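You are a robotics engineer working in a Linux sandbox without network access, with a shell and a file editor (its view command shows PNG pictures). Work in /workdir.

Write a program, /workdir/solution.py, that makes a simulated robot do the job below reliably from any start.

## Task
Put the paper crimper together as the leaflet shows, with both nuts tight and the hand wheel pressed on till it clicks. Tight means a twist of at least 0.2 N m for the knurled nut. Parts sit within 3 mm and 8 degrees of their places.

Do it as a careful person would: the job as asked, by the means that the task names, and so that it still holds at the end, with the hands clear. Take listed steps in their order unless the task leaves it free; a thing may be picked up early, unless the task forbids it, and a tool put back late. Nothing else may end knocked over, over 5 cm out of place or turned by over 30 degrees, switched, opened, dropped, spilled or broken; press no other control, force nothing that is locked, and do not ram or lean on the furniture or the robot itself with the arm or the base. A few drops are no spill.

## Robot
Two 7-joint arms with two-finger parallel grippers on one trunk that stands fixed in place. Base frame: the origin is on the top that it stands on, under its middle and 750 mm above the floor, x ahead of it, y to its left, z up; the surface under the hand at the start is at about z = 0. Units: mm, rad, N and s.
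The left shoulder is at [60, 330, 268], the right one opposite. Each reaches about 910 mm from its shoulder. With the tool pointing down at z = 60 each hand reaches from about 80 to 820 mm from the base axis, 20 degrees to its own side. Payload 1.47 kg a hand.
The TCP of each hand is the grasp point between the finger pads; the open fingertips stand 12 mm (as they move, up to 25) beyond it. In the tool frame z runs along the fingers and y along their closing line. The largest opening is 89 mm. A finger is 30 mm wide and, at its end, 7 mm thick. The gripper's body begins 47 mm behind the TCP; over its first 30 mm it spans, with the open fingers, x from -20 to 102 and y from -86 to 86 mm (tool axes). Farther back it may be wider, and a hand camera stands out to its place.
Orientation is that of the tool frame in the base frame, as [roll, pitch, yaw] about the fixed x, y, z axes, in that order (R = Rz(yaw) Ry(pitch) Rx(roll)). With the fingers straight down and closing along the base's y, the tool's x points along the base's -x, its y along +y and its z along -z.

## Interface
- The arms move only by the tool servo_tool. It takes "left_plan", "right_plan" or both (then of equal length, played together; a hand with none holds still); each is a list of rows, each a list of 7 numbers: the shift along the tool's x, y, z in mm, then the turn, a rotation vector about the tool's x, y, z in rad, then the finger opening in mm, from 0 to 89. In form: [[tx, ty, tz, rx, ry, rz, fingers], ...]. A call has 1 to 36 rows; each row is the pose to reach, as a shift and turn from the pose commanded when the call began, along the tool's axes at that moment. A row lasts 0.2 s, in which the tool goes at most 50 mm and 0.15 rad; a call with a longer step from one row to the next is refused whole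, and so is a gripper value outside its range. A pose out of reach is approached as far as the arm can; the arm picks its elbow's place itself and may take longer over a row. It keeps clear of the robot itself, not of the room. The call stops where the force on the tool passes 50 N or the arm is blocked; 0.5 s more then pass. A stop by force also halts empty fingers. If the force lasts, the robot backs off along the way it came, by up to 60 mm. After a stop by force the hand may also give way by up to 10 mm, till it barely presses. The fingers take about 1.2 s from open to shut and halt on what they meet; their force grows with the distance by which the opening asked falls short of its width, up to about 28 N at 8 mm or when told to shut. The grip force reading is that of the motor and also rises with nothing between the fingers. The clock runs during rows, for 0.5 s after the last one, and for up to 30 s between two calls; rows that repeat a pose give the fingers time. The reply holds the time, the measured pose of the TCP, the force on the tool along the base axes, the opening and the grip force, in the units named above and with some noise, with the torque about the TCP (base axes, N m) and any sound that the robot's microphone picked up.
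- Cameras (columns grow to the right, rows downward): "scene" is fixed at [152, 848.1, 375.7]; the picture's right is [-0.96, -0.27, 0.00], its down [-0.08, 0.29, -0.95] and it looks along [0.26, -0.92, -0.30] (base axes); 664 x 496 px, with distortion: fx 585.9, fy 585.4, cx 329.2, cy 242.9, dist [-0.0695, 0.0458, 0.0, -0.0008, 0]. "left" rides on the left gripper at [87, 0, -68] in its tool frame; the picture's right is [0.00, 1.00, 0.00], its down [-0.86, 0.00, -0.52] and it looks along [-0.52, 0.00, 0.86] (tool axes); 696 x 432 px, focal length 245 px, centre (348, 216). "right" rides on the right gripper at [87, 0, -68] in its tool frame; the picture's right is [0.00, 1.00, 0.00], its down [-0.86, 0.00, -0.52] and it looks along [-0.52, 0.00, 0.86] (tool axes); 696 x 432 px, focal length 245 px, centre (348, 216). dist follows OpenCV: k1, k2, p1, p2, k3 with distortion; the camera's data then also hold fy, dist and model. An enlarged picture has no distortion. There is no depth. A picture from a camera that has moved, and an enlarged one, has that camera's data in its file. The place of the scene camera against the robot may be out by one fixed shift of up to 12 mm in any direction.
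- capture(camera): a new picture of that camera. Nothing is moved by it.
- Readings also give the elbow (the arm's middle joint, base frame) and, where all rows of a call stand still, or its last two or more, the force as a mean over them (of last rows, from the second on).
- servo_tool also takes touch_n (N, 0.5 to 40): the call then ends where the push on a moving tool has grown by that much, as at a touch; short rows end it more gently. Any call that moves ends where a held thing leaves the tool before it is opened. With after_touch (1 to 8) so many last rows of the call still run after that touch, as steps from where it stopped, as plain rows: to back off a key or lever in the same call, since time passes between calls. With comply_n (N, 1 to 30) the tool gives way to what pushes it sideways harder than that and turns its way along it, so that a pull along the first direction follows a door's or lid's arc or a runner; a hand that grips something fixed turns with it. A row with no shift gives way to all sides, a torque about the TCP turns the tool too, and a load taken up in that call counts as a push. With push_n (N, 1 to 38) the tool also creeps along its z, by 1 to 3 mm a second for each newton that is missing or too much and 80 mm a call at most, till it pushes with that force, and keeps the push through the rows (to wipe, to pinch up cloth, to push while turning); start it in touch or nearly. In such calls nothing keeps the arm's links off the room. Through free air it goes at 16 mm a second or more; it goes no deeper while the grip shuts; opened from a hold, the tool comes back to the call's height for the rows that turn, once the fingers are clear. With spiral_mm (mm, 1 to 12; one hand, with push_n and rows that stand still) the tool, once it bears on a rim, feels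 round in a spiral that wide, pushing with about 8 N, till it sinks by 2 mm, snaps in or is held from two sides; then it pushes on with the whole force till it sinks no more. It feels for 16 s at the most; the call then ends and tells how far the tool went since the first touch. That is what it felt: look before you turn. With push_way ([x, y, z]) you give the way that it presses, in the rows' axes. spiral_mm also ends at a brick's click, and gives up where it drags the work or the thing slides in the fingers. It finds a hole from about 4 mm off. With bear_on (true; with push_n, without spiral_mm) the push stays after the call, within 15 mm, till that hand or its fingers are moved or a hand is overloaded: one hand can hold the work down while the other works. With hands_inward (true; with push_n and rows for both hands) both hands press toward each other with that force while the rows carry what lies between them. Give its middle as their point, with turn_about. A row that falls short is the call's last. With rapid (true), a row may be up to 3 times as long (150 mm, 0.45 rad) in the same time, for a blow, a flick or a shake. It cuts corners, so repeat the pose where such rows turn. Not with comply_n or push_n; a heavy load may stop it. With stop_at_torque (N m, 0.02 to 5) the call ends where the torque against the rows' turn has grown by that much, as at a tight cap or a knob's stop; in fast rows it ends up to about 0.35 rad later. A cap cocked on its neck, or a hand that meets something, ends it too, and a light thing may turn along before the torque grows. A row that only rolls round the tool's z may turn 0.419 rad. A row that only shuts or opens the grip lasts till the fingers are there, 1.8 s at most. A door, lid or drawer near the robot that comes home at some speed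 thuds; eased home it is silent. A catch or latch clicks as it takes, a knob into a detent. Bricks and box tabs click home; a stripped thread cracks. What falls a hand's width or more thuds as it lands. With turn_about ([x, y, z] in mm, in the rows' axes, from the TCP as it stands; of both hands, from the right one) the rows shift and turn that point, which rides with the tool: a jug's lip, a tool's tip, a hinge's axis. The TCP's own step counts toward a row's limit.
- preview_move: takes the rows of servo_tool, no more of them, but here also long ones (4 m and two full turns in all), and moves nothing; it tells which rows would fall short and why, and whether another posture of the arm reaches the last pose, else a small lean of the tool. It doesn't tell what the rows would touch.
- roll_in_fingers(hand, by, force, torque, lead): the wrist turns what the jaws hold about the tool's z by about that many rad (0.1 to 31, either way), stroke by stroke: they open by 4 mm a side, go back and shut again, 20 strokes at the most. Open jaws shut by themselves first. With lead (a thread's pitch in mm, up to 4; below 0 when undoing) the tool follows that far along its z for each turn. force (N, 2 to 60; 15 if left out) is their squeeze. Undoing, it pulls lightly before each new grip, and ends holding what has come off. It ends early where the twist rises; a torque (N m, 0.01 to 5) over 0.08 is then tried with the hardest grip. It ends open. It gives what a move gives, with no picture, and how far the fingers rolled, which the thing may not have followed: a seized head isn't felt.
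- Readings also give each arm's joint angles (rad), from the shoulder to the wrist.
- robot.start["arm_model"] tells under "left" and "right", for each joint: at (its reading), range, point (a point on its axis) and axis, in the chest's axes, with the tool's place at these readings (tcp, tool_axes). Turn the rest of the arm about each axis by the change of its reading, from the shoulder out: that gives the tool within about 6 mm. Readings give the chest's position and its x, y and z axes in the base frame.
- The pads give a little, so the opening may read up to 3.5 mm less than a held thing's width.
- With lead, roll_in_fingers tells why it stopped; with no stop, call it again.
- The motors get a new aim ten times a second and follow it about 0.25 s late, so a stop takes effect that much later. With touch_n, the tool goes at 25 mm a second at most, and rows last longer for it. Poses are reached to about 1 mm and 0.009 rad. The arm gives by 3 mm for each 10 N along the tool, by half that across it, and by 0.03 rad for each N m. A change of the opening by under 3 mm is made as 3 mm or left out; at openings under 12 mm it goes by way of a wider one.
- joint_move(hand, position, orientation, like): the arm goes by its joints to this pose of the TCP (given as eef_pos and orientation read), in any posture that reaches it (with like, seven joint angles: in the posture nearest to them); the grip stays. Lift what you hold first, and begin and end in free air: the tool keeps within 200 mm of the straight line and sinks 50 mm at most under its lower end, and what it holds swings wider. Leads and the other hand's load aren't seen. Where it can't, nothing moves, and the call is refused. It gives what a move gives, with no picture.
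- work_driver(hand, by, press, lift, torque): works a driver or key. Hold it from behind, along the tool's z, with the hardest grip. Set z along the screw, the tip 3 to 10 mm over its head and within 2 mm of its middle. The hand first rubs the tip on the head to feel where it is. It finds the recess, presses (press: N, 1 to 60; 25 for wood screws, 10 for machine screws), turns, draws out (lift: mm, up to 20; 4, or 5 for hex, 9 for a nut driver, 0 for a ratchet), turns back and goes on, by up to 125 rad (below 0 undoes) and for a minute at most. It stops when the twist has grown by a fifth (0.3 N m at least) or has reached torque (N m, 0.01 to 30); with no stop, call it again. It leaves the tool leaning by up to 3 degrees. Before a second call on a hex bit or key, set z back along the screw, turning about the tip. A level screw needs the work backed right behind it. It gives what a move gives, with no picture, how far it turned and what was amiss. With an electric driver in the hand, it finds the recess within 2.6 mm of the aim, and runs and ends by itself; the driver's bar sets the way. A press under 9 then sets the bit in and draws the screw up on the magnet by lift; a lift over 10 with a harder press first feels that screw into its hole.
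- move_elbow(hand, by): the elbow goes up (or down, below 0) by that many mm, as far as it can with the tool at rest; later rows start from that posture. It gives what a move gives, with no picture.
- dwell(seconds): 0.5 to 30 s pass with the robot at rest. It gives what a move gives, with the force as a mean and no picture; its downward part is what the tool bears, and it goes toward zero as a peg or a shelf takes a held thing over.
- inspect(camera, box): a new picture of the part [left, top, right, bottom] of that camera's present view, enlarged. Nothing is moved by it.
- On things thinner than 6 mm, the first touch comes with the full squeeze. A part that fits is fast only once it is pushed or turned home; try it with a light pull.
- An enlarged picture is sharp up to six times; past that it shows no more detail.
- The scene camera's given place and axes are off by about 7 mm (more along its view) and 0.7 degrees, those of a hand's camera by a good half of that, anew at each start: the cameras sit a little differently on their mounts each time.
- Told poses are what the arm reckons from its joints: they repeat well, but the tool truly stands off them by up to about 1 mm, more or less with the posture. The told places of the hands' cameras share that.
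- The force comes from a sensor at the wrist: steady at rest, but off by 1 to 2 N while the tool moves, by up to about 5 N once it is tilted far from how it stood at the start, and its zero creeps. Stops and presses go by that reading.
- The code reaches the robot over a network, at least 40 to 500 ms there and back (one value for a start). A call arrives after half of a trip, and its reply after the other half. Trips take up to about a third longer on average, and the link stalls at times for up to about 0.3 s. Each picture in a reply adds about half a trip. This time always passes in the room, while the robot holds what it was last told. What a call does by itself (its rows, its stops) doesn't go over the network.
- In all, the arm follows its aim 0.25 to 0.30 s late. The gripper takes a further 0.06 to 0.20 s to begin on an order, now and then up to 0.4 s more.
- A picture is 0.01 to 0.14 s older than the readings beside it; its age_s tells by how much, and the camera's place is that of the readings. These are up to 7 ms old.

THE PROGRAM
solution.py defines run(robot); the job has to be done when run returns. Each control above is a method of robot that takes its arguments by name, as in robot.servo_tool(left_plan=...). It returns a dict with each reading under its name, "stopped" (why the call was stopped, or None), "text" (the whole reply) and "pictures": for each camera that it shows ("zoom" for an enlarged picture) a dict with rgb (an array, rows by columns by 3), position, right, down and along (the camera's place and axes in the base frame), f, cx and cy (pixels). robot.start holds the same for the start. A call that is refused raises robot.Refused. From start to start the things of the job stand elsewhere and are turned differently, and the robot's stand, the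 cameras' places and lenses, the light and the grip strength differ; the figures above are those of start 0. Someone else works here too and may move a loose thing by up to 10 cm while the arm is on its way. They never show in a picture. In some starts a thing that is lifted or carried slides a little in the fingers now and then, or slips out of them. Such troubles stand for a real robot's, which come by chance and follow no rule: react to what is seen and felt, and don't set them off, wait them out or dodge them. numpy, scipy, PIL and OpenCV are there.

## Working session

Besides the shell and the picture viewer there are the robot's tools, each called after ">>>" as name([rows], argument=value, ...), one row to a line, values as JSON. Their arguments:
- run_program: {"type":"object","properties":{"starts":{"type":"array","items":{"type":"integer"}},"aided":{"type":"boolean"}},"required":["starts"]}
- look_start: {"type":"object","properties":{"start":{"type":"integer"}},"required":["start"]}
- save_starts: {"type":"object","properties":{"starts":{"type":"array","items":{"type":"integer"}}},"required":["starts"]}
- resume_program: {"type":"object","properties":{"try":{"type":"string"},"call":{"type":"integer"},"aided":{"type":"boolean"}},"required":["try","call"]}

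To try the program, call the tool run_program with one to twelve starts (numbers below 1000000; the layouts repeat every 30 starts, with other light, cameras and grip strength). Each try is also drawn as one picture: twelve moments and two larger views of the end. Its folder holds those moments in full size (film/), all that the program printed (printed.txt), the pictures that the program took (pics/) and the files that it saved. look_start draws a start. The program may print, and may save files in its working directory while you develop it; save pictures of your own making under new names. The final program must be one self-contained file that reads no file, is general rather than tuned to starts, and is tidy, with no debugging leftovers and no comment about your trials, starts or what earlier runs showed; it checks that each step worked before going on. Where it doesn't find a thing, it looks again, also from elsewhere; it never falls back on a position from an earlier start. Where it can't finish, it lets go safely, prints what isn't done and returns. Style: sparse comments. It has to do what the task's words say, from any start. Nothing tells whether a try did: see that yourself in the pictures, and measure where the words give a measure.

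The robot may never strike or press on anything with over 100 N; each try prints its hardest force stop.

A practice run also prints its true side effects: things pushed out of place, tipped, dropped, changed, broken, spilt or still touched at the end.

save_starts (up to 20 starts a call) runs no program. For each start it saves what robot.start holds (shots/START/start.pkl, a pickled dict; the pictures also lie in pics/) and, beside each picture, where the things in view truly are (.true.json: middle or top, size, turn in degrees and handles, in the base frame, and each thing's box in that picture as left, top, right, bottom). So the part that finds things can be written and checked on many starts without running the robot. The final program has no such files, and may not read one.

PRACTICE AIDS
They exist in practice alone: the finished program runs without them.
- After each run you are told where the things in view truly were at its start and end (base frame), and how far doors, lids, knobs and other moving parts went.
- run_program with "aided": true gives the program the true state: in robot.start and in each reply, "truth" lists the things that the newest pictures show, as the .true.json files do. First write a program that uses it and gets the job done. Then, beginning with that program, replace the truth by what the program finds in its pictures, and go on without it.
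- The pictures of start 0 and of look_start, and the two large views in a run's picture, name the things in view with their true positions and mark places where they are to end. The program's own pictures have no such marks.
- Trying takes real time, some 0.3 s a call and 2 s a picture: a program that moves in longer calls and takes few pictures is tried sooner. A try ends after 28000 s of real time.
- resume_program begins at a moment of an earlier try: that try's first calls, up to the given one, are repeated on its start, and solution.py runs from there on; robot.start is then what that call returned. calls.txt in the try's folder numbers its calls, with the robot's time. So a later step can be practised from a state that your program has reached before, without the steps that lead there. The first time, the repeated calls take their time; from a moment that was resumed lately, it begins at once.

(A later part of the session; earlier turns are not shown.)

```bash
cd /workdir && cat src/b_vision.py src/d_parts.py src/e_table.py
```

```text
# ---------------------------------------------------------------- fitting shapes to pictures

OPPONENT = np.array([[0.33, 0.34, 0.33], [0.9, -0.9, 0], [0.35, 0.35, -0.7]])
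COARSE = (8, 8, 5, 5, 3, 3, 2, 1.2, 0.8)
NEAR = (4, 3, 2, 2, 1.2, 0.8)
FINE = (1.5, 1, 0.7, 0.5)
UNSEEN, TABLE, BOARD, TEAL, BRASS, BLACK, STEEL, PINK, MAGENTA, OTHER = range(10)
CELL, CORNER, GRID = 2.0, np.array([-60.0, -680.0]), (360, 680)


class View:
    """One picture of a hand's camera."""

    def __init__(self, picture, arm):
        u, _, v = np.linalg.svd(np.c_[picture["right"], picture["down"], picture["along"]])
        self.arm, self.told = arm, pose(picture["position"], u @ v)
        self.tool = self.told @ inv(CAMERA)
        self.fingers = Shape([*finger_boxes(arm.opening), BODY_BOXES[0]], step=50)
        self.f, self.centre = picture["f"], np.array([picture["cx"], picture["cy"]]) - 0.5
        self.rgb = picture["rgb"]
        self.size = np.array(self.rgb.shape[1::-1])

    @property
    def T(self):
        return self.told @ self.arm.mount

    @property
    def eye(self):
        return self.T[:3, 3]

    @cached_property
    def tones(self):
        return cv2.GaussianBlur(cv2.transform(self.rgb.astype(np.float32), OPPONENT), (0, 0), 0.8)

    def hues(self):
        r, g, b = cv2.split(np.log(cv2.GaussianBlur(self.rgb.astype(np.float32), (0, 0), 0.8) + 6))
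        return np.dstack([r - g, g - b, g])

    @cached_property
    def colours(self):
        """A colour class for each pixel, judged against the table's own tint."""
        red, yellow, light = (self.hues() - self.arm.tint).transpose(2, 0, 1)
        wooden = (yellow > -0.045) & (yellow < 0.27) & (np.abs(red - 0.5 * yellow) < 0.06) & (light > -1)
        grey = (np.abs(red) < 0.16) & (np.abs(yellow + 0.1) < 0.2)
        rules = {BOARD: wooden & (yellow > 0.065), TABLE: wooden, TEAL: (red < -0.22) & (yellow < 0.1),
                 BRASS: (yellow > 0.4) & (red > -0.15), BLACK: grey & (light < -0.8),
                 STEEL: grey & (yellow < -0.045) & (red < 0.03), MAGENTA: (red > 0.3) & (yellow < -0.36),
                 PINK: (red > 0.26) & (yellow < -0.15)}
        classes = np.select(list(rules.values()), list(rules), OTHER).astype(np.uint8)
        classes[self.silhouette(self.fingers, self.tool, 2.5) > 0] = UNSEEN
        v, u = np.ogrid[:self.size[1], :self.size[0]]
        u, v = (u - self.centre[0]) / self.f, (v - self.centre[1]) / self.f
        classes[(v > 0.58) | (self.T[2, 0] * u + self.T[2, 1] * v + self.T[2, 2] > -0.2)] = UNSEEN
        return classes

    def silhouette(self, shape, T, grow=0.0):
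        mask = np.zeros(self.rgb.shape[:2], np.uint8)
        for solid in shape.solids:
            uv, q = self.project(apply(T, solid + grow * np.sign(solid - solid.mean(0))))
            if q[:, 2].min() > 5:
                cv2.fillConvexPoly(mask, cv2.convexHull(np.round(uv * 4).astype(np.int32)), 1, shift=2)
        return mask

    def from_above(self, z):
        """The colour classes laid onto the table's grid, as if everything were at height z."""
        K = np.array([[self.f, 0, self.centre[0]], [0, self.f, self.centre[1]], [0, 0, 1]])
        H = K @ self.T[:3, :3].T @ np.c_[CELL * Y, CELL * X, np.r_[CORNER, z] - self.eye]
        return cv2.warpPerspective(self.colours, H, GRID[::-1], flags=cv2.INTER_NEAREST | cv2.WARP_INVERSE_MAP)

    def project(self, points):
        q = (points - self.eye) @ self.T[:3, :3]
        return self.centre + self.f * q[..., :2] / np.maximum(q[..., 2:], 1), q

    def rays(self, pixels):
        return unit(np.c_[(pixels - self.centre) / self.f, np.ones(len(pixels))]) @ self.T[:3, :3].T

    def match(self, shape, T, reach, others=()):
        """For each visible edge point of the shape, the offset in mm to the best edge of the picture within reach."""
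        eye = apply(inv(T), self.eye)
        points, facing, crease = shape.edges(eye)
        i = np.flatnonzero(facing)
        i = i[shape.cover(points[i], eye, -0.35) == 0]
        world = apply(T, points[i])
        uv, q = self.project(world)
        seen = (q[:, 2] > 20) & (uv > 3).all(1) & (uv < self.size - 4).all(1)
        seen &= cover([(self.fingers, self.tool), *others], world, self.eye, 0.6) == 0
        if seen.sum() < 8:
            return None
        i, world, uv, q = i[seen], world[seen], uv[seen], q[seen]
        t = unit(self.project(world + 0.1 * shape.t[i] @ T[:3, :3].T)[0] - uv)
        n = np.c_[-t[:, 1], t[:, 0]]
        span = int(np.clip(reach * self.f / q[:, 2].mean(), 3, 60))
        k = np.arange(-span - 2, span + 3)
        grid = uv[:, None, None] + k[:, None, None] * n[:, None, None] + np.c_[[-2, 0, 2]] * t[:, None, None]
        profile = cv2.remap(self.tones, grid.astype(np.float32).reshape(len(i), -1, 2), None, cv2.INTER_LINEAR,
                            borderMode=cv2.BORDER_REPLICATE).reshape(len(i), len(k), 3, 3).sum(2) / 3
        g = np.linalg.norm(profile[:, 2:] - profile[:, :-2], axis=2) / 2
        peak = g[:, 1:-1] * ((g[:, 1:-1] >= g[:, :-2]) & (g[:, 1:-1] > g[:, 2:])) * 60 / (profile[:, 2:-2, 0] + 30)
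        j = (peak / (peak + 4) * np.exp(-0.5 * (k[2:-2] / (0.7 * span)) ** 2)).argmax(1)
        row = np.arange(len(j))
        a, b, c = g[row, j], g[row, j + 1], g[row, j + 2]
        offset = j - span + np.clip(0.5 * (a - c) / np.minimum(a - 2 * b + c, -1e-6), -0.5, 0.5)
        strength = peak[row, j] ** 2 / (peak[row, j] ** 2 + 4)
        way = np.c_[n, -(n * q[:, :2]).sum(1) / q[:, 2]] @ self.T[:3, :3].T
        return world, way, offset * q[:, 2] / self.f, strength, np.where(crease[i], 0.25, 1.0)


def robust_step(J, r, w, reach, stiffness, pull):
    x = np.zeros(J.shape[1])
    for scale in (1, 0.5, 0.3):
        u = w / (1 + ((r - J @ x) / (scale * reach)) ** 2) ** 2
        x = np.linalg.solve((J.T * u) @ J + stiffness, (J.T * u) @ r + pull)
    return x


def fit(shape, T, views, reaches=NEAR, others=(), prior=None, slack=0.35):
    """Fits the pose of a shape to the edges in the views. Gives it with the share of edges that agree.
    prior: a pose, the axes to judge in, and the expected error along and about each of them."""
    for reach in reaches:
        found = [m for m in (view.match(shape, T, reach, others) for view in views) if m]
        if not found:
            return T, 0.0
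        world, way, r, strength, weight = map(np.concatenate, zip(*found))
        J = np.c_[way, np.cross(world - T[:3, 3], way)]
        stiffness, pull = np.diag([0.01] * 3 + [0.03 * shape.radius ** 2] * 3), np.zeros(6)
        if prior:
            axes = np.kron(np.eye(2), prior[1])
            hold = axes @ np.diag(0.3 / np.square(prior[2])) @ axes.T
            stiffness, pull = stiffness + hold, hold @ between(T, prior[0])
        x = robust_step(J, r, strength * weight, reach, stiffness, pull)
        T = nudged(T, x)
    return T, float((strength * weight * np.exp(-0.5 * ((r - J @ x) / slack) ** 2)).sum() / weight.sum())


def calibrate(arm, views, T):
    """Finds the camera's true place on its mount from views of the frame, and gives the frame's pose."""
    for reach in (10, 8, 6, 5, 4, 3, 2, 2, 1.2, 0.8):
        rows = []
        for view in views:
            found = view.match(FRAME, T, reach)
            if found:
                world, way, r, strength, weight = found
                R = view.told[:3, :3]
                rows.append(np.c_[way, np.cross(world - T[:3, 3], way), -way @ R,
                                  -np.cross(world - view.eye, way) @ R, r, strength * weight])
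        if not rows:
            raise Failed("the frame is out of sight")
        rows = np.vstack(rows)
        hold = 0.3 / np.r_[np.inf, np.inf, 0.5, 0.003, 0.003, np.inf, 4, 4, 4, 0.01, 0.01, 0.01] ** 2
        error = np.r_[between(T, level(T)), -between(np.eye(4), arm.mount)]
        x = robust_step(rows[:, :12], rows[:, 12], rows[:, 13], reach, np.diag(hold + 1e-3), hold * error)
        T, arm.mount = nudged(T, x[:6]), nudged(arm.mount, x[6:])
    return T


# ---------------------------------------------------------------- the parts

class Kind:
    """A kind of part.
    footprint: its length and width from above.
    rests: the ways it can lie, handiest first, each as its upward direction and the turn after which it looks the same.
    pinches: the closing direction, the width and the points that the pads can bear on.
    spins: the turns that leave it the same.
    drop: how far it may slide down to its seat once let go."""

    def __init__(self, name, shape, colour, footprint, rests, pinches, spins, drop=1.0):
        self.name, self.shape, self.colour, self.footprint = name, shape, colour, footprint
        self.rests, self.pinches, self.drop = rests, pinches, drop
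        self.spins, self.smooth = [turn(v) for v in spins], len(spins) > 12

    def ups(self, rests):
        return [spin[:3, :3] @ up for up, _ in rests for spin in self.spins]

    def standing(self, R, ground):
        middle = R @ self.shape.middle
        return pose(ground - [middle[0], middle[1], (self.shape.corners @ R[2]).min()], R)

    def tidied(self, T):
        """A smooth round part's turn about its axis is free: choose the one with its y axis level."""
        across = np.cross(Z, T[:3, 2])
        if not self.smooth or np.linalg.norm(across) < 1e-3:
            return T
        return pose(T[:3, 3], np.c_[np.cross(unit(across), T[:3, 2]), unit(across), T[:3, 2]])


def tipped(degrees):
    return rot(Y * np.radians(degrees)) @ Z


def around(n):
    return [Z * FULL * k / n for k in range(n)]


def patch(middle, a, b):
    u, v = np.meshgrid(np.linspace(-1, 1, 9), np.linspace(-1, 1, 9))
    return middle + np.outer(u, a) + np.outer(v, b)


def diameters(n, width, points, first=0.0):
    return [(R @ Y, width, points @ R.T) for R in rz(first + np.arange(n) * np.pi / n)]


def block(name, colour, drop):
    def flanges(way):
        return np.vstack([patch(u * 8.2 * X, 0.8 * X, 12 * way) for u in ENDS])
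    pinches = [(X, 19.6, patch(0, 12 * Y, 12 * Z)), (Y, 26, flanges(Z)), (Z, 26, flanges(Y))]
    return Kind(name, BLOCK, colour, (22, 22), [(Z, np.pi), (Y, np.pi), (X, np.pi)], pinches,
                [0 * X, np.pi * X, np.pi * Y, np.pi * Z], drop)


ROLLER_PINCHES = diameters(36, 29, patch(0, 4 * X, 14 * Z))
BASE = Kind("frame", FRAME, TEAL, (150, 110), [(Z, np.pi)], [], around(2))
BEARING_BLOCK = block("bearing block", BRASS, 50)
PRESSURE_BLOCK = block("pressure block", BLACK, 5)
DRIVE = Kind("drive roller", DRIVE_ROLLER, STEEL, (120, 24), [(X, FULL)], ROLLER_PINCHES, around(36))
IDLER = Kind("top roller", TOP_ROLLER, PINK, (78, 28), [(X, np.pi)], ROLLER_PINCHES, around(36))
PLATE = Kind("bridge plate", BRIDGE, TEAL, (128, 52), [(Z, np.pi), (Y, FULL), (-Z, np.pi)],
             [(Y, 14.2, patch(19 * Z, 14 * X, 7 * Z)), (X, 32, patch(19 * Z, 5 * Y, 7 * Z))], around(2))
KNURLED_NUT = Kind("nut", NUT, STEEL, (22, 22), [(Z, 0.1), (X, FULL), (-Z, 0.1), (tipped(53), FULL)],
                   diameters(12, 26.4, patch(3.25 * Z, 2 * X, 5.25 * Z)), around(24))
HAND_WHEEL = Kind("hand wheel", WHEEL, MAGENTA, (40, 40), [(Z, FULL / 12), (X, FULL), (-Z, FULL / 12), (tipped(36), FULL)],
                  diameters(6, 45, patch(-0.6 * Z, 7 * X, 6.5 * Z), FULL / 24), around(12))
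KINDS = [BEARING_BLOCK, PRESSURE_BLOCK, DRIVE, IDLER, PLATE, KNURLED_NUT, HAND_WHEEL]


# ---------------------------------------------------------------- the table

LEVELS = np.r_[np.arange(3, 60, 3), np.arange(60, 200, 8), 200, 230, 260]
BOARD_TOP = 9.0
PLACES = np.dstack(np.indices(GRID)) * CELL + CORNER
ROBOT_SIDE = (PLACES[..., 0] < 120) | (np.hypot(PLACES[..., 0] - 60, np.abs(PLACES[..., 1]) - 330) < 90)


def cells(points):
    i = np.rint((np.asarray(points)[..., :2] - CORNER) / CELL).astype(int)
    return i[..., 0].clip(0, GRID[0] - 1), i[..., 1].clip(0, GRID[1] - 1)


def disc(radius):
    n = 2 * int(round(radius / CELL)) + 1
    return cv2.getStructuringElement(cv2.MORPH_ELLIPSE, (n, n))


def relief(shape, T):
    """The height of a shape over the table's grid."""
    heights = np.zeros(GRID, np.float32)
    for solid in shape.solids:
        points = apply(T, solid)
        mask = np.zeros(GRID, np.uint8)
        hull = cv2.convexHull(np.rint((points[:, 1::-1] - CORNER[::-1]) / CELL * 8).astype(np.int32))
        heights = np.maximum(heights, cv2.fillConvexPoly(mask, hull, 1, shift=3) * np.float32(points[:, 2].max()))
    return heights


def votes(views, colour, z):
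    """For each cell, the share of the views that show this colour there."""
    maps = np.array([view.from_above(z) for view in views])
    return ((maps == colour).sum(0) / ((maps != UNSEEN).sum(0) + 0.5)).astype(np.float32)


class Table:
    """What stands on the table: all the space that no picture has looked through to bare wood."""

    def __init__(self, views):
        self.bare = np.zeros((len(LEVELS), *GRID), np.uint8)
        for view in views:
            self.carve(view)
        self.ground = np.zeros(GRID, np.float32)
        wood, board = votes(views, TABLE, BOARD_TOP), votes(views, BOARD, BOARD_TOP)
        mask = cv2.morphologyEx(((board > wood) & (PLACES[..., 0] > 60)).astype(np.uint8), cv2.MORPH_OPEN, disc(8))
        for outline in cv2.findContours(cv2.morphologyEx(mask, cv2.MORPH_CLOSE, disc(10)), cv2.RETR_EXTERNAL,
                                        cv2.CHAIN_APPROX_NONE)[0]:
            if cv2.contourArea(outline) * CELL ** 2 > 15000:
                cv2.fillConvexPoly(self.ground, np.rint(cv2.boxPoints(cv2.minAreaRect(outline))).astype(np.int32), BOARD_TOP)

    def carve(self, view):
        for bare, z in zip(self.bare, LEVELS):
            if z < view.eye[2] - 30:
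                classes = view.from_above(z)
                bare += ((classes == TABLE) | (classes == BOARD)) & (bare < 2)

    def heights(self):
        """The top of what stands on each cell. Space that floats higher up is only out of sight."""
        heights, rising = self.ground.copy(), np.zeros(GRID, bool)
        for bare, z, top in zip(self.bare, LEVELS, np.r_[LEVELS[1:], 300]):
            rising = (bare < 1 + (z < 100)) & (z > self.ground) & (rising | (z < 45))
            heights[rising] = top
        return np.where(ROBOT_SIDE, self.ground, heights)

    def take(self, shape, T):
        self.bare[:, cv2.dilate(relief(shape, T), disc(4)) > 0] = 2

    def put(self, shape, T):
        self.bare[LEVELS[:, None, None] < relief(shape, T)] = 0


def spots(kind, views, skip=0):
    """Where things of the kind's colour and size lie, likeliest first, each with its turn."""
    shares = votes(views, kind.colour, 12 if kind is BASE else 22) * (skip == 0)
    half = np.array(kind.footprint) / 2
    n = int((np.hypot(*half) + 20) / CELL)
    x, y = np.mgrid[-n:n + 1, -n:n + 1] * CELL
    yaws, scores = np.arange(0, np.pi, np.pi / 30 if half[0] > half[1] else np.pi), []
    for yaw in yaws:
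        beyond = np.maximum(np.abs(x * np.cos(yaw) + y * np.sin(yaw)) - half[0],
                            np.abs(y * np.cos(yaw) - x * np.sin(yaw)) - half[1])
        inside, rim = beyond < 0, (beyond > 2) & (beyond < 16)
        scores.append(cv2.filter2D(shares, -1, (inside / inside.sum() - rim / rim.sum()).astype(np.float32)))
    score = np.max(scores, 0) * (np.abs(PLACES - [320, 0]) < [235, 570]).all(2) * ~ROBOT_SIDE
    peaks = np.argwhere((score == cv2.dilate(score, np.ones((17, 17)))) & (score > 0.17))
    return [(PLACES[i, j], yaws[np.argmax([s[i, j] for s in scores])])
            for i, j in sorted(peaks, key=lambda p: -score[p[0], p[1]])]


def overlap(kind, T, views, others):
    """How well the shape covers the part's colour: the share of it that has this colour, less what spills over."""
    inside, beside = [], []
    for view in views:
        v, u = 3 * np.argwhere((view.silhouette(kind.shape, T, 3) * (view.colours != UNSEEN))[::3, ::3]).T
        behind = view.eye + 800 * view.rays(np.c_[u, v])
        own, rest = cover([(kind.shape, T)], behind, view.eye), cover(others, behind, view.eye, 0.5)
        inside.append(view.colours[v, u][own > rest])
        beside.append(view.colours[v, u][own + rest == 0])
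    inside, beside = np.concatenate(inside), np.concatenate(beside)
    if len(inside) < 20:
        return 0.0
    return (inside == kind.colour).mean() - (beside == kind.colour).sum() / len(inside)


def centred(kind, views, point):
    """The point where the lines of sight to a small part's colour meet."""
    for _ in range(3):
        A, b = np.eye(3) * 0.05, point * 0.05
        for view in views:
            uv, q = view.project(point)
            pixels = np.argwhere(view.colours == kind.colour)[:, ::-1]
            pixels = pixels[np.linalg.norm(pixels - uv, axis=1) < (kind.shape.radius + 2) * view.f / q[2]]
            if len(pixels) > 100:
                ray = unit(view.rays(pixels).mean(0))
                across = np.eye(3) - np.outer(ray, ray)
                A, b = A + across, b + across @ view.eye
        point = np.linalg.solve(A, b)
    return point


def locate(kind, views, place, yaw, ground, others=()):
    """Tries every way that a part can lie at a place. Gives the best pose and how well it fits."""
    if kind.footprint[0] > kind.footprint[1]:
        turns, shifts = np.pi, [rot(Z * yaw) @ X * d for d in (-8, 0, 8)]
    else:
        turns, shifts = np.pi / 8, [0]
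        place = centred(kind, views, np.r_[place, ground[cells(place)] + 12])[:2]
    foot = np.r_[place, ground[cells(place + 6 * ring(8)[:, :2])].mean()]
    starts = [kind.standing(rot(Z * (yaw + a)) @ align(up, Z), foot + shift) for up, span in kind.rests
              for a in np.arange(0, span - 0.01, turns) for shift in shifts]
    rough = sorted((fit(kind.shape, T, views, COARSE[1:6], others, slack=0.8) for T in starts), key=lambda t: -t[1])
    close = [fit(kind.shape, T, views, NEAR[2:] + FINE[2:], others) for T, _ in rough[:6]]
    T, score = max(close, key=lambda t: t[1] + 0.5 * overlap(kind, t[0], views, others))
    T = kind.tidied(T)
    up = max(kind.ups(kind.rests), key=lambda up: T[2, :3] @ up)
    if T[2, :3] @ up > 0.988:
        flat = pose(T[:3, 3], align(T[:3, :3] @ up, Z) @ T[:3, :3])
        flat, again = fit(kind.shape, flat, views, FINE, others, (flat, np.eye(3), [5, 5, 5, 1e-4, 1e-4, 1]))
        if again > score - 0.04:
            T, score = kind.tidied(flat), again
    return T, score * (overlap(kind, T, views, others) > 0.2)
```

```bash
cd /workdir && cat src/f_plan.py; cat dev/log.py; cat dev/mk; ls runs | tail -8; grep -h REFUSED runs/027_start*/log.txt | cut -c1-260 | sort | uniq -c | sort -rn | head -40
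```

```text
# ---------------------------------------------------------------- choosing grasps

Grasp = namedtuple("Grasp", "R origins costs width rough")
Goal = namedtuple("Goal", "T cost drop seat")
Plan = namedtuple("Plan", "cost arm tool width gap rough goal")

GAPS = np.array([13.0, 7.0])
BODY = skin(BODY_BOXES, 11)
LEAST_UPRIGHT = 0.47


@cache
def finger_points(width, gap):
    return np.vstack([skin(finger_boxes(width + gap), 5), skin(finger_boxes(width)[:2], 5)])


def rough_pinches(kind, T):
    """Pinches across whatever edges stand out. The part may swivel in them, so they only serve to shift it."""
    for across in ring(24)[:12] @ T[:3, :3]:
        reach = kind.shape.p @ across
        points = kind.shape.p[(reach > reach.max() - 1.5) | (reach < reach.min() + 1.5)]
        middle = (reach.max() + reach.min()) / 2
        if np.ptp(reach) < 60:
            yield across, round(np.ptp(reach)) + 1.5, points + np.outer(middle - points @ across, across)


def grasps(kind, T, rough=False):
    """Each turn of the tool that can take the part, with the places for it, in the part's axes."""
    up, faces = T[2, :3], skin(kind.shape.boxes, 4)
    for across, width, points in rough_pinches(kind, T) if rough else kind.pinches:
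        if abs(across @ up) > 0.55:
            continue
        tip, middle = fingertip(width), points.mean(0)
        shoulders = faces[np.abs((faces - middle) @ across) > width / 2 + 1] - middle
        offsets = np.array([[x, 0, tip - depth] for x in (-12, -9, -4.5, 0, 4.5, 9, 12) for depth in range(-7, 15, 2)])
        for side, lean in itertools.product(ENDS, np.radians(np.arange(-60, 61, 7.5))):
            along = rot(across * lean) @ unit(across * (across @ up) - up)
            R = np.c_[np.cross(side * across, along), side * across, along]
            x, _, z = np.moveaxis((points - middle) @ R + offsets[:, None], 2, 0)
            covered = (np.abs(x) < 14) & (z < tip - 1.5)
            count = covered.sum(1) + 1e-9
            spread = sum((v * v * covered).sum(1) / count - ((v * covered).sum(1) / count) ** 2 for v in (x, z))
            x, y, z = np.moveaxis(shoulders @ R + offsets[:, None], 2, 0)
            struck = ((np.abs(x) < 17.5) & (np.abs(y) < width / 2 + 20) & (z < tip + 2)).any(1)
            rear = ((kind.shape.corners - middle) @ along).min() + offsets[:, 2]
            good = (count > (0.6 if rough else 0.25) * len(points)) & (spread > 2.3 ** 2) & ~struck & (rear > -42)
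            costs = (0.8 * (1 - count / len(points)) + 5 / np.sqrt(spread + 1) - 0.5
                     + 0.003 * offsets[:, 0] ** 2 + 0.01 * np.abs(tip - 9 - offsets[:, 2]))
            if good.any() and along @ up < -LEAST_UPRIGHT:
                yield Grasp(R, middle - offsets[good] @ R.T, costs[good], width, rough)


class Room:
    """Judges poses of the hand against what stands on the table.
    hull: heights that err on the large side, so that their very rim may be touched at a cost. known: exact heights."""

    def __init__(self, hull, known, spurned=()):
        self.heights = np.maximum(cv2.morphologyEx(hull, cv2.MORPH_OPEN, disc(2)), known)
        self.firm = np.maximum(cv2.erode(hull, disc(4)), known)
        self.wider = {r: cv2.dilate(self.firm, disc(r)) for r in (8, 20, 50)}
        self.near = cv2.dilate(self.heights, disc(4))
        self.spurned, self.judged = spurned, {}

    def dips(self, R, origins, points, *maps):
        """For each map and origin, how far the points reach below the heights."""
        points = points @ R.T
        rough = points + origins.mean(0)
        points = points[self.wider[50][cells(rough)] > rough[:, 2] - 30] + origins[:, None]
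        where = cells(points)
        return [(heights[where] - points[..., 2]).max(1, initial=-30) for heights in maps]

    def strain(self, arm, T):
        posture = arm.posture(T)
        if posture.strain > MOST_STRAIN:
            return np.inf
        links = np.vstack([np.linspace(T[:3, 3] - 247 * T[:3, 2], posture.wrist, 3),
                           np.linspace(posture.wrist, posture.elbow, 8)])
        high = arm.posture(arm.raised(T)).strain
        if (self.wider[50][cells(links)] > links[:, 2] - 55).any() or high > MOST_STRAIN + 0.5:
            return np.inf
        across = max(0, -T[1, 3] * arm.outward[1] - 150) / 80
        return max(posture.strain, high - 0.3) + across + 4 * sum(alike(T, P, 20, 0.2) for P in self.spurned)

    def costs(self, arm, grasp, T, gap, drop=0.0):
        """What it costs to have the part at T with each place of the grasp, and how far above T it must stay."""
        R, origins = T[:3, :3] @ grasp.R, apply(T, grasp.origins)
        key = (arm.side, (R.round(3) + 0).tobytes(), (origins.round(1) + 0).tobytes(), grasp.width, gap, drop)
        if key not in self.judged:
            self.judged[key] = np.full(len(origins), np.inf), np.zeros(len(origins))
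            cost = self.strain(arm, pose(origins[grasp.costs.argmin()], R))
            if cost < np.inf:
                tips, *close = self.dips(R, origins, finger_points(grasp.width, gap), self.firm, self.heights, self.near)
                body, body_close = self.dips(R, origins, BODY, self.wider[8], self.wider[20])
                lift = np.maximum(np.maximum(tips + 1.5, body + 4), 0)
                cost += (0.2 * np.clip(close[0] + 1.5 - lift, 0, 8) + 0.12 * np.clip(close[1] + 4 - lift, 0, 6)
                         + 0.04 * np.clip(body_close + 10 - lift, 0, 10) + lift / (drop + 3)
                         + 0.5 * np.arccos(np.clip(-R[2, 2], -1, 1)) + abs(R[2, 1]))
                if origins[0, 0] < 280:
                    cost += arm.crowding(R, origins)
                self.judged[key] = np.where(lift > drop, np.inf, cost), lift
        return self.judged[key]

    def search(self, arms, kind, T, goals, rough=False):
        """The cheapest way to take the part at T to one of the goals, or None."""
        turns = np.array([goal.T[2, :3] for goal in goals]).reshape(-1, 3)
        prices = np.array([goal.cost for goal in goals])
        leads = []
        for grasp, arm in itertools.product(grasps(kind, T, rough), arms):
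            _, slant, upright = (turns @ grasp.R).T
            fitting = np.flatnonzero((upright < -LEAST_UPRIGHT) & (np.abs(slant) < 0.55))
            if len(fitting):
                picks = grasp.costs + [self.costs(arm, grasp, T, gap)[0] + 0.04 * (GAPS[0] - gap) for gap in GAPS]
                bounds = picks.min() + prices + 0.5 * np.arccos(np.clip(-upright, -1, 1)) + np.abs(slant)
                leads += [(bounds[i], arm, grasp, picks, goals[i]) for i in fitting if bounds[i] < np.inf]
        best = None
        for bound, arm, grasp, picks, goal in sorted(leads, key=lambda lead: lead[0])[:5000]:
            if best and bound > best.cost:
                break
            total = picks + self.costs(arm, grasp, goal.T, GAPS[1], goal.drop)[0] + goal.cost
            g, i = np.unravel_index(total.argmin(), total.shape)
            if total[g, i] < (best.cost if best else np.inf):
                best = Plan(total[g, i], arm, pose(grasp.origins[i], grasp.R), grasp.width, GAPS[g], rough, goal)
        return best

    def best_goal(self, arm, goals):
        """The easiest goal for the part as the arm holds it, and how far above it the part must be let go."""
        tool = inv(arm.held)
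        grasp, options = Grasp(tool[:3, :3], tool[None, :3, 3], np.zeros(1), arm.width, False), []
        for goal in goals:
            if (goal.T @ tool)[2, 2] < 0.07 - LEAST_UPRIGHT:
                cost, lift = self.costs(arm, grasp, goal.T, GAPS[1], goal.drop + 3)
                options.append((cost[0] + goal.cost + 0.3 * apart(arm.T, goal.T @ tool)[1], goal, lift[0]))
        cost, goal, lift = min(options, key=lambda option: option[0], default=(np.inf, None, 0))
        if cost == np.inf:
            raise Failed(f"the {arm.kind.name} can't be placed as it is held")
        return goal, lift

    def clearings(self, ground, near):
        """Up to three free, flat places within easy reach, each with its cost."""
        flat = (self.heights <= ground) & (cv2.morphologyEx(ground, cv2.MORPH_GRADIENT, disc(2)) == 0)
        space = ndimage.distance_transform_edt(flat) * CELL
        free = ndimage.distance_transform_edt(self.heights <= ground) * CELL
        cost = (np.maximum(90 - free, 0) + 0.1 * np.linalg.norm(PLACES - near, axis=2)
                + 0.3 * np.abs(PLACES[..., 0] - 320) + 0.3 * np.maximum(np.abs(PLACES[..., 1]) - 300, 0))
        cost[(space < 30) | (PLACES[..., 0] < 220) | (PLACES[..., 0] > 450)] = np.inf
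        places = []
        while len(places) < 3 and cost.min() < np.inf:
            i = np.unravel_index(cost.argmin(), GRID)
            places.append((np.r_[PLACES[i], ground[i]], cost[i] / 60))
            cost[np.linalg.norm(PLACES - PLACES[i], axis=2) < 70] = np.inf
        return places


def resting_goals(kind, ups, places):
    """The ways to set a part down at the places with one of these directions of its own upward."""
    turns = {}
    for up, yaw in itertools.product(ups, rz(np.arange(24) * FULL / 24)):
        R = yaw @ align(up, Z)
        turns[(R.round(2) + 0).tobytes()] = R
    return [Goal(kind.standing(R, place), cost, 6.0, None) for R in turns.values() for place, cost in places]


# ======== dev logging
import pickle, time, os
np.set_printoptions(precision=1, suppress=True, linewidth=200)
_S = dict(n=0, t=0, k=0, d=0, truth=[], fits=[])
def fmt(T): return f"{T[:3,3].round(1)}{np.degrees(rotvec(T[:3,:3])).round(0)}"
def say(*a): print(f"#{_S['n']} {_S['t']:.0f}s" + '  ' * _S['d'], *a, file=_LOG, flush=True)
_LOG = open('log.txt', 'w'); _print = print
def print(*a, **k):
    _print(*a, **k)
    if 'file' not in k: _print('>>>', *a, file=_LOG, flush=True)
class Spy:
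    def __init__(s, r): s.r = r; s.start = r.start; s.Refused = r.Refused
    def __getattr__(s, name):
        f = getattr(s.r, name)
        def g(**k):
            _S['n'] += 1
            try: r = f(**k)
            except s.Refused as e: say('  REFUSED', name, e, k.get('position')); raise
            _S['t'] = r.get('time_s', _S['t'])
            if r.get('truth'): _S['truth'] = r['truth']
            h = k.get('hand') or ('left' if 'left_plan' in k else 'right')
            ex = {a: (v[:90] if isinstance(v, str) else v) for a, v in r.items() if not a.startswith(('left', 'right', 'chest')) and a not in ('text', 'time_s', 'pictures', 'truth', 'stops so far') and v}
            if ex: say('  !', name, ex, np.array(r.get(h + '_eef_pos')), 'F', np.array(r.get(h + '_ft_force')), 'op', r.get(h + '_opening'))
            return r
        return g
def _draw(name, shape, T, views, others=()):
    ims = []
    for v in views:
        im = v.rgb[:, :, ::-1].copy(); M = v.match(shape, T, 1, others)
        if M is not None:
            for p, w in zip(v.project(M[0])[0], M[4]): cv2.circle(im, tuple(int(round(x)) for x in p), 1, (255, 0, 255) if w < 1 else (0, 0, 255), -1)
        ims.append(cv2.resize(im, (696, 432)))
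    cv2.imwrite(f"v{_S['n']:04d}_{name}.jpg", np.hstack(ims), [cv2.IMWRITE_JPEG_QUALITY, 80])
_fit = fit
def fit(shape, T, views, reaches=NEAR, others=(), prior=None, slack=0.35):
    r = _fit(shape, T, views, reaches, others, prior, slack); _S['fits'].append((shape, r[0], views, others, r[1], T)); return r
def _best(name):
    if not _S['fits']: return ''
    f = max(_S['fits'], key=lambda f: f[4]); _draw(name, *f[:4]); return f'{f[4]:.2f}'
def _wrap(cls, name, before=None, after=None):
    f = getattr(cls, name)
    def g(self, *a, **k):
        x = before(self, *a, **k) if before else None
        _S['d'] += 1; _S['fits'] = []
        try: r = f(self, *a, **k)
        except Failed as e: _S['d'] -= 1; say(name, 'FAILED', e, _best(name + '_fail')); _S['fits'] = []; raise
        _S['d'] -= 1
        if after: after(self, r, x, *a, **k)
        return r
    setattr(cls, name, g)
def _lean(P): return round(np.degrees(np.arccos(np.clip(-P[2, 2], -1, 1))))
def _heat(job, name):
    cv2.imwrite(f"v{_S['n']:04d}_{name}.png", cv2.applyColorMap((np.sqrt(np.clip(job.room().heights / 180, 0, 1)) * 255).astype(np.uint8), cv2.COLORMAP_TURBO)[::-1, ::-1])
_loc = locate
def locate(kind, views, place, yaw, ground, others=()):
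    T, s = _loc(kind, views, place, yaw, ground, others); _draw('locate', kind.shape, T, views, others)
    say('locate', kind.name, place, '->', fmt(T), 'up', T[2, :3].round(2), f'{s:.2f}', len(views)); return T, s
def _survey(s, r, x):
    say('survey', fmt(s.frame), [between(np.eye(4), a.mount)[:3] for a in s.arms], {k.name[:3]: [p.astype(int).tolist() for p, _ in v[:4]] for k, v in s.loose.items()}); _heat(s, 'survey')
_wrap(Job, 'survey', None, _survey)
def _plan(s, p, x, kind, T, *a):
    if p is None: say('plan NONE'); _heat(s, 'none'); pickle.dump((s.table.bare, s.table.ground, s.frame, T, kind.name, [(k.name, q.T) for k, q in s.built]), open(f"none{_S['n']}.pk", 'wb')); return
    say(f"plan {'ROUGH ' * p.rough}{p.arm.side} c{p.cost:.1f} w{p.width:.0f} g{p.gap:.0f} {_lean(T @ p.tool)}>{_lean(p.goal.T @ p.tool)}", 'seat' if p.goal.seat else p.goal.T[:3, 3])
_wrap(Job, 'plan', None, _plan)
_wrap(Job, 'pick', None, lambda s, r, x, k, T, p: say('picked', 'ov', _S['ov'], _best('pick'), 'op', p.arm.opening, 'held', between(inv(p.tool), p.arm.held)[:3], 'F', p.arm.force))
def _dm(A, B): d = between(A, B); return f"{d[:3]}{np.degrees(d[3:])}"
_wrap(Job, 'see_load', lambda s, a: a.held, lambda s, r, x, a: say('load', _best('load'), _dm(x, a.held)))
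_wrap(Job, 'see_frame', lambda s, a: s.frame, lambda s, r, x, a: say('frame', _best('frame'), _dm(x, s.frame)))
_wrap(Job, 'see_stub', None, lambda s, r, x, a, seat: say('stub', _best('stub'), seat.T[:3, 3]))
def _seated(s, r, x, k, seat):
    fs = [f for f in _S['fits'] if f[0] is k.shape]; _S['fits'] = fs
    say('SEATED' if r else 'NOT SEATED', k.name, 'ov', _S['ov'], _best('seated'), fs and _dm(inv(s.frame) @ max(fs, key=lambda f: f[4])[5], inv(s.frame) @ max(fs, key=lambda f: f[4])[1]))
_wrap(Job, 'seated', None, _seated)
_wrap(Job, 'release', lambda s, a: say('release', a.kind and fmt(inv(s.frame) @ a.T @ a.held), 'F', a.force, 'lean', _lean(a.T)))
for _n in ('insert', 'set_down', 'tighten', 'press'): _wrap(Job, _n, lambda s, *a, _n=_n, **k: say(_n))
_wrap(Job, 'stub_end', None, lambda s, r, x: say('end', r))
_run = run
def run(robot):
    t0 = time.time(); _run(Spy(robot)); say('real', round(time.time() - t0), 'cpu', round(time.process_time()))
_ov = overlap
def overlap(kind, T, views, others):
    r = _ov(kind, T, views, others); _S['ov'] = round(r, 2); return r
#!/bin/sh
cd /workdir; if [ "$1" = final ]; then cat src/*.py > solution.py; else cat src/*.py dev/log.py "$@" > solution.py; fi; python -c "import ast;ast.parse(open('/workdir/solution.py').read())"; python -m pyflakes solution.py 2>/dev/null | head
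025_start0
026_start33
027_start60
027_start62
027_start63
027_start64
027_start67
027_start70
      1 #596 1119s     REFUSED joint_move it found no way there; nothing moved [311.9793271920462, -164.38649982095703, 224.38962163085483]
      1 #595 1119s     REFUSED joint_move it found no way there; nothing moved [311.9793271920462, -164.38649982095703, 224.38962163085483]
      1 #594 1119s     REFUSED joint_move it found no way there; nothing moved [311.9793271920462, -164.38649982095703, 224.38962163085483]
      1 #593 1119s     REFUSED joint_move it found no way there; nothing moved [311.9793271920462, -164.38649982095703, 224.38962163085483]
      1 #592 1119s     REFUSED joint_move it found no way there; nothing moved [311.9793271920462, -164.38649982095703, 224.38962163085483]
      1 #591 1119s     REFUSED joint_move it found no way there; nothing moved [311.9793271920462, -164.38649982095703, 224.38962163085483]
      1 #590 1119s     REFUSED joint_move it found no way there; nothing moved [311.9793271920462, -164.38649982095703, 224.38962163085483]
      1 #589 1119s     REFUSED joint_move it found no way there; nothing moved [311.9793271920462, -164.38649982095703, 224.38962163085483]
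      1 #588 1119s     REFUSED joint_move it found no way there; nothing moved [311.9793271920462, -164.38649982095703, 224.38962163085483]
      1 #587 1119s     REFUSED joint_move it found no way there; nothing moved [311.9793271920462, -164.38649982095703, 224.38962163085483]
      1 #586 1119s     REFUSED joint_move it found no way there; nothing moved [311.9793271920462, -164.38649982095703, 224.38962163085483]
      1 #468 729s     REFUSED joint_move it found no way there; nothing moved [260.5325387547622, -16.760629624627168, 236.50846569094443]
      1 #465 814s     REFUSED joint_move it found no way there; nothing moved [276.4889034203559, 62.953763880228216, 223.64326613969246]
      1 #462 898s     REFUSED joint_move it found no way there; nothing moved [255.8801100370193, -46.33794601678467, 226.8044108290177]
      1 #444 692s     REFUSED joint_move it found no way there; nothing moved [260.4973974056731, -16.736212908272762, 236.76239489686228]
      1 #441 773s     REFUSED joint_move it found no way there; nothing moved [276.45276716961104, 62.97344778974903, 223.67610678391924]
      1 #420 654s     REFUSED joint_move it found no way there; nothing moved [260.33101106606887, -16.737799139977582, 236.6220466982137]
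      1 #417 733s     REFUSED joint_move it found no way there; nothing moved [276.4070691825253, 62.922760230336955, 223.7221850107162]
      1 #396 617s     REFUSED joint_move it found no way there; nothing moved [260.36665731787565, -17.24745833047506, 236.28679681166193]
      1 #393 690s     REFUSED joint_move it found no way there; nothing moved [282.20450534442625, 78.78166666114575, 220.42116897838545]
      1 #372 576s     REFUSED joint_move it found no way there; nothing moved [260.44362373999655, -16.66951712143193, 236.26362053517877]
      1 #362 667s     REFUSED joint_move it found no way there; nothing moved [253.772517210171, -48.72527673066008, 227.3240738096419]
      1 #348 536s     REFUSED joint_move it found no way there; nothing moved [260.73479524208074, -12.865897934632294, 236.8985197088953]
      1 #324 499s     REFUSED joint_move it found no way there; nothing moved [266.31056962474133, -26.442159531053473, 235.54444985569552]
      1 #306 561s     REFUSED joint_move it found no way there; nothing moved [231.76427574692278, -1.5830838556138354, 234.8931189452096]
      1 #305 470s     REFUSED joint_move it found no way there; nothing moved [182.9719669948988, -207.1023136391139, 219.18327398395303]
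      1 #293 454s     REFUSED joint_move it found no way there; nothing moved [182.78507942583687, -207.24226455675608, 219.183277419439]
      1 #287 526s     REFUSED joint_move it found no way there; nothing moved [189.3789872137272, -227.3414679814308, 219.18328046413788]
      1 #287 486s     REFUSED joint_move it found no way there; nothing moved [258.0623274602528, -27.252683003251477, 235.39190228340578]
      1 #281 439s     REFUSED joint_move it found no way there; nothing moved [182.7744187498675, -207.13019105175408, 219.18327271753688]
      1 #275 507s     REFUSED joint_move it found no way there; nothing moved [189.19000166459463, -227.35468285819854, 219.18327353846797]
      1 #231 390s     REFUSED joint_move it found no way there; nothing moved [326.7776758856747, -337.87417204235766, 228.18547992863984]
      1 #200 352s     REFUSED joint_move it found no way there; nothing moved [297.91112966074013, -34.62861097724529, 231.62421268577248]
      1 #194 361s     REFUSED joint_move it found no way there; nothing moved [222.90808433991555, 48.60593497704869, 231.40438330453952]
      1 #127 181s     REFUSED joint_move it found no way there; nothing moved [254.7844063420088, -293.56134715431455, 235.15987205266623]
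      1 #126 181s     REFUSED joint_move it found no way there; nothing moved [254.7844063420088, -293.56134715431455, 235.15987205266623]
      1 #125 181s     REFUSED joint_move it found no way there; nothing moved [254.7844063420088, -293.56134715431455, 235.15987205266623]
      1 #124 181s     REFUSED joint_move it found no way there; nothing moved [254.7844063420088, -293.56134715431455, 235.15987205266623]
      1 #123 181s     REFUSED joint_move it found no way there; nothing moved [254.7844063420088, -293.56134715431455, 235.15987205266623]
      1 #122 181s     REFUSED joint_move it found no way there; nothing moved [254.7844063420088, -293.56134715431455, 235.15987205266623]
```

```bash
cd /workdir; for s in 60 62 63 64 67 70; do echo == $s; grep -c REFUSED runs/027_start$s/log.txt; done; ls runs/027_start70 | head -30; sed -n 1,5p runs/027_start70/calls.txt | cut -c1-300
```

```text
== 60
2
== 62
6
== 63
12
== 64
11
== 67
4
== 70
10
calls.txt
film
film.png
log.txt
pics
printed.txt
solution.py
v0046_survey.png
v0055_locate.jpg
v0063_pick.jpg
v0065_load.jpg
v0066_frame.jpg
v0069_load.jpg
v0070_frame.jpg
v0077_frame.jpg
v0078_seated.jpg
v0087_locate.jpg
v0095_pick.jpg
v0097_load.jpg
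v0111_locate.jpg
v0119_pick.jpg
v0121_load.jpg
v0122_frame.jpg
v0125_load.jpg
v0126_frame.jpg
v0133_frame.jpg
v0134_seated.jpg
v0144_locate.jpg
v0152_pick.jpg
v0154_load.jpg
1 1.4 s servo_tool
2 2.5 s servo_tool
3 7.8 s joint_move
4 9.1 s servo_tool
5 14.0 s joint_move
```

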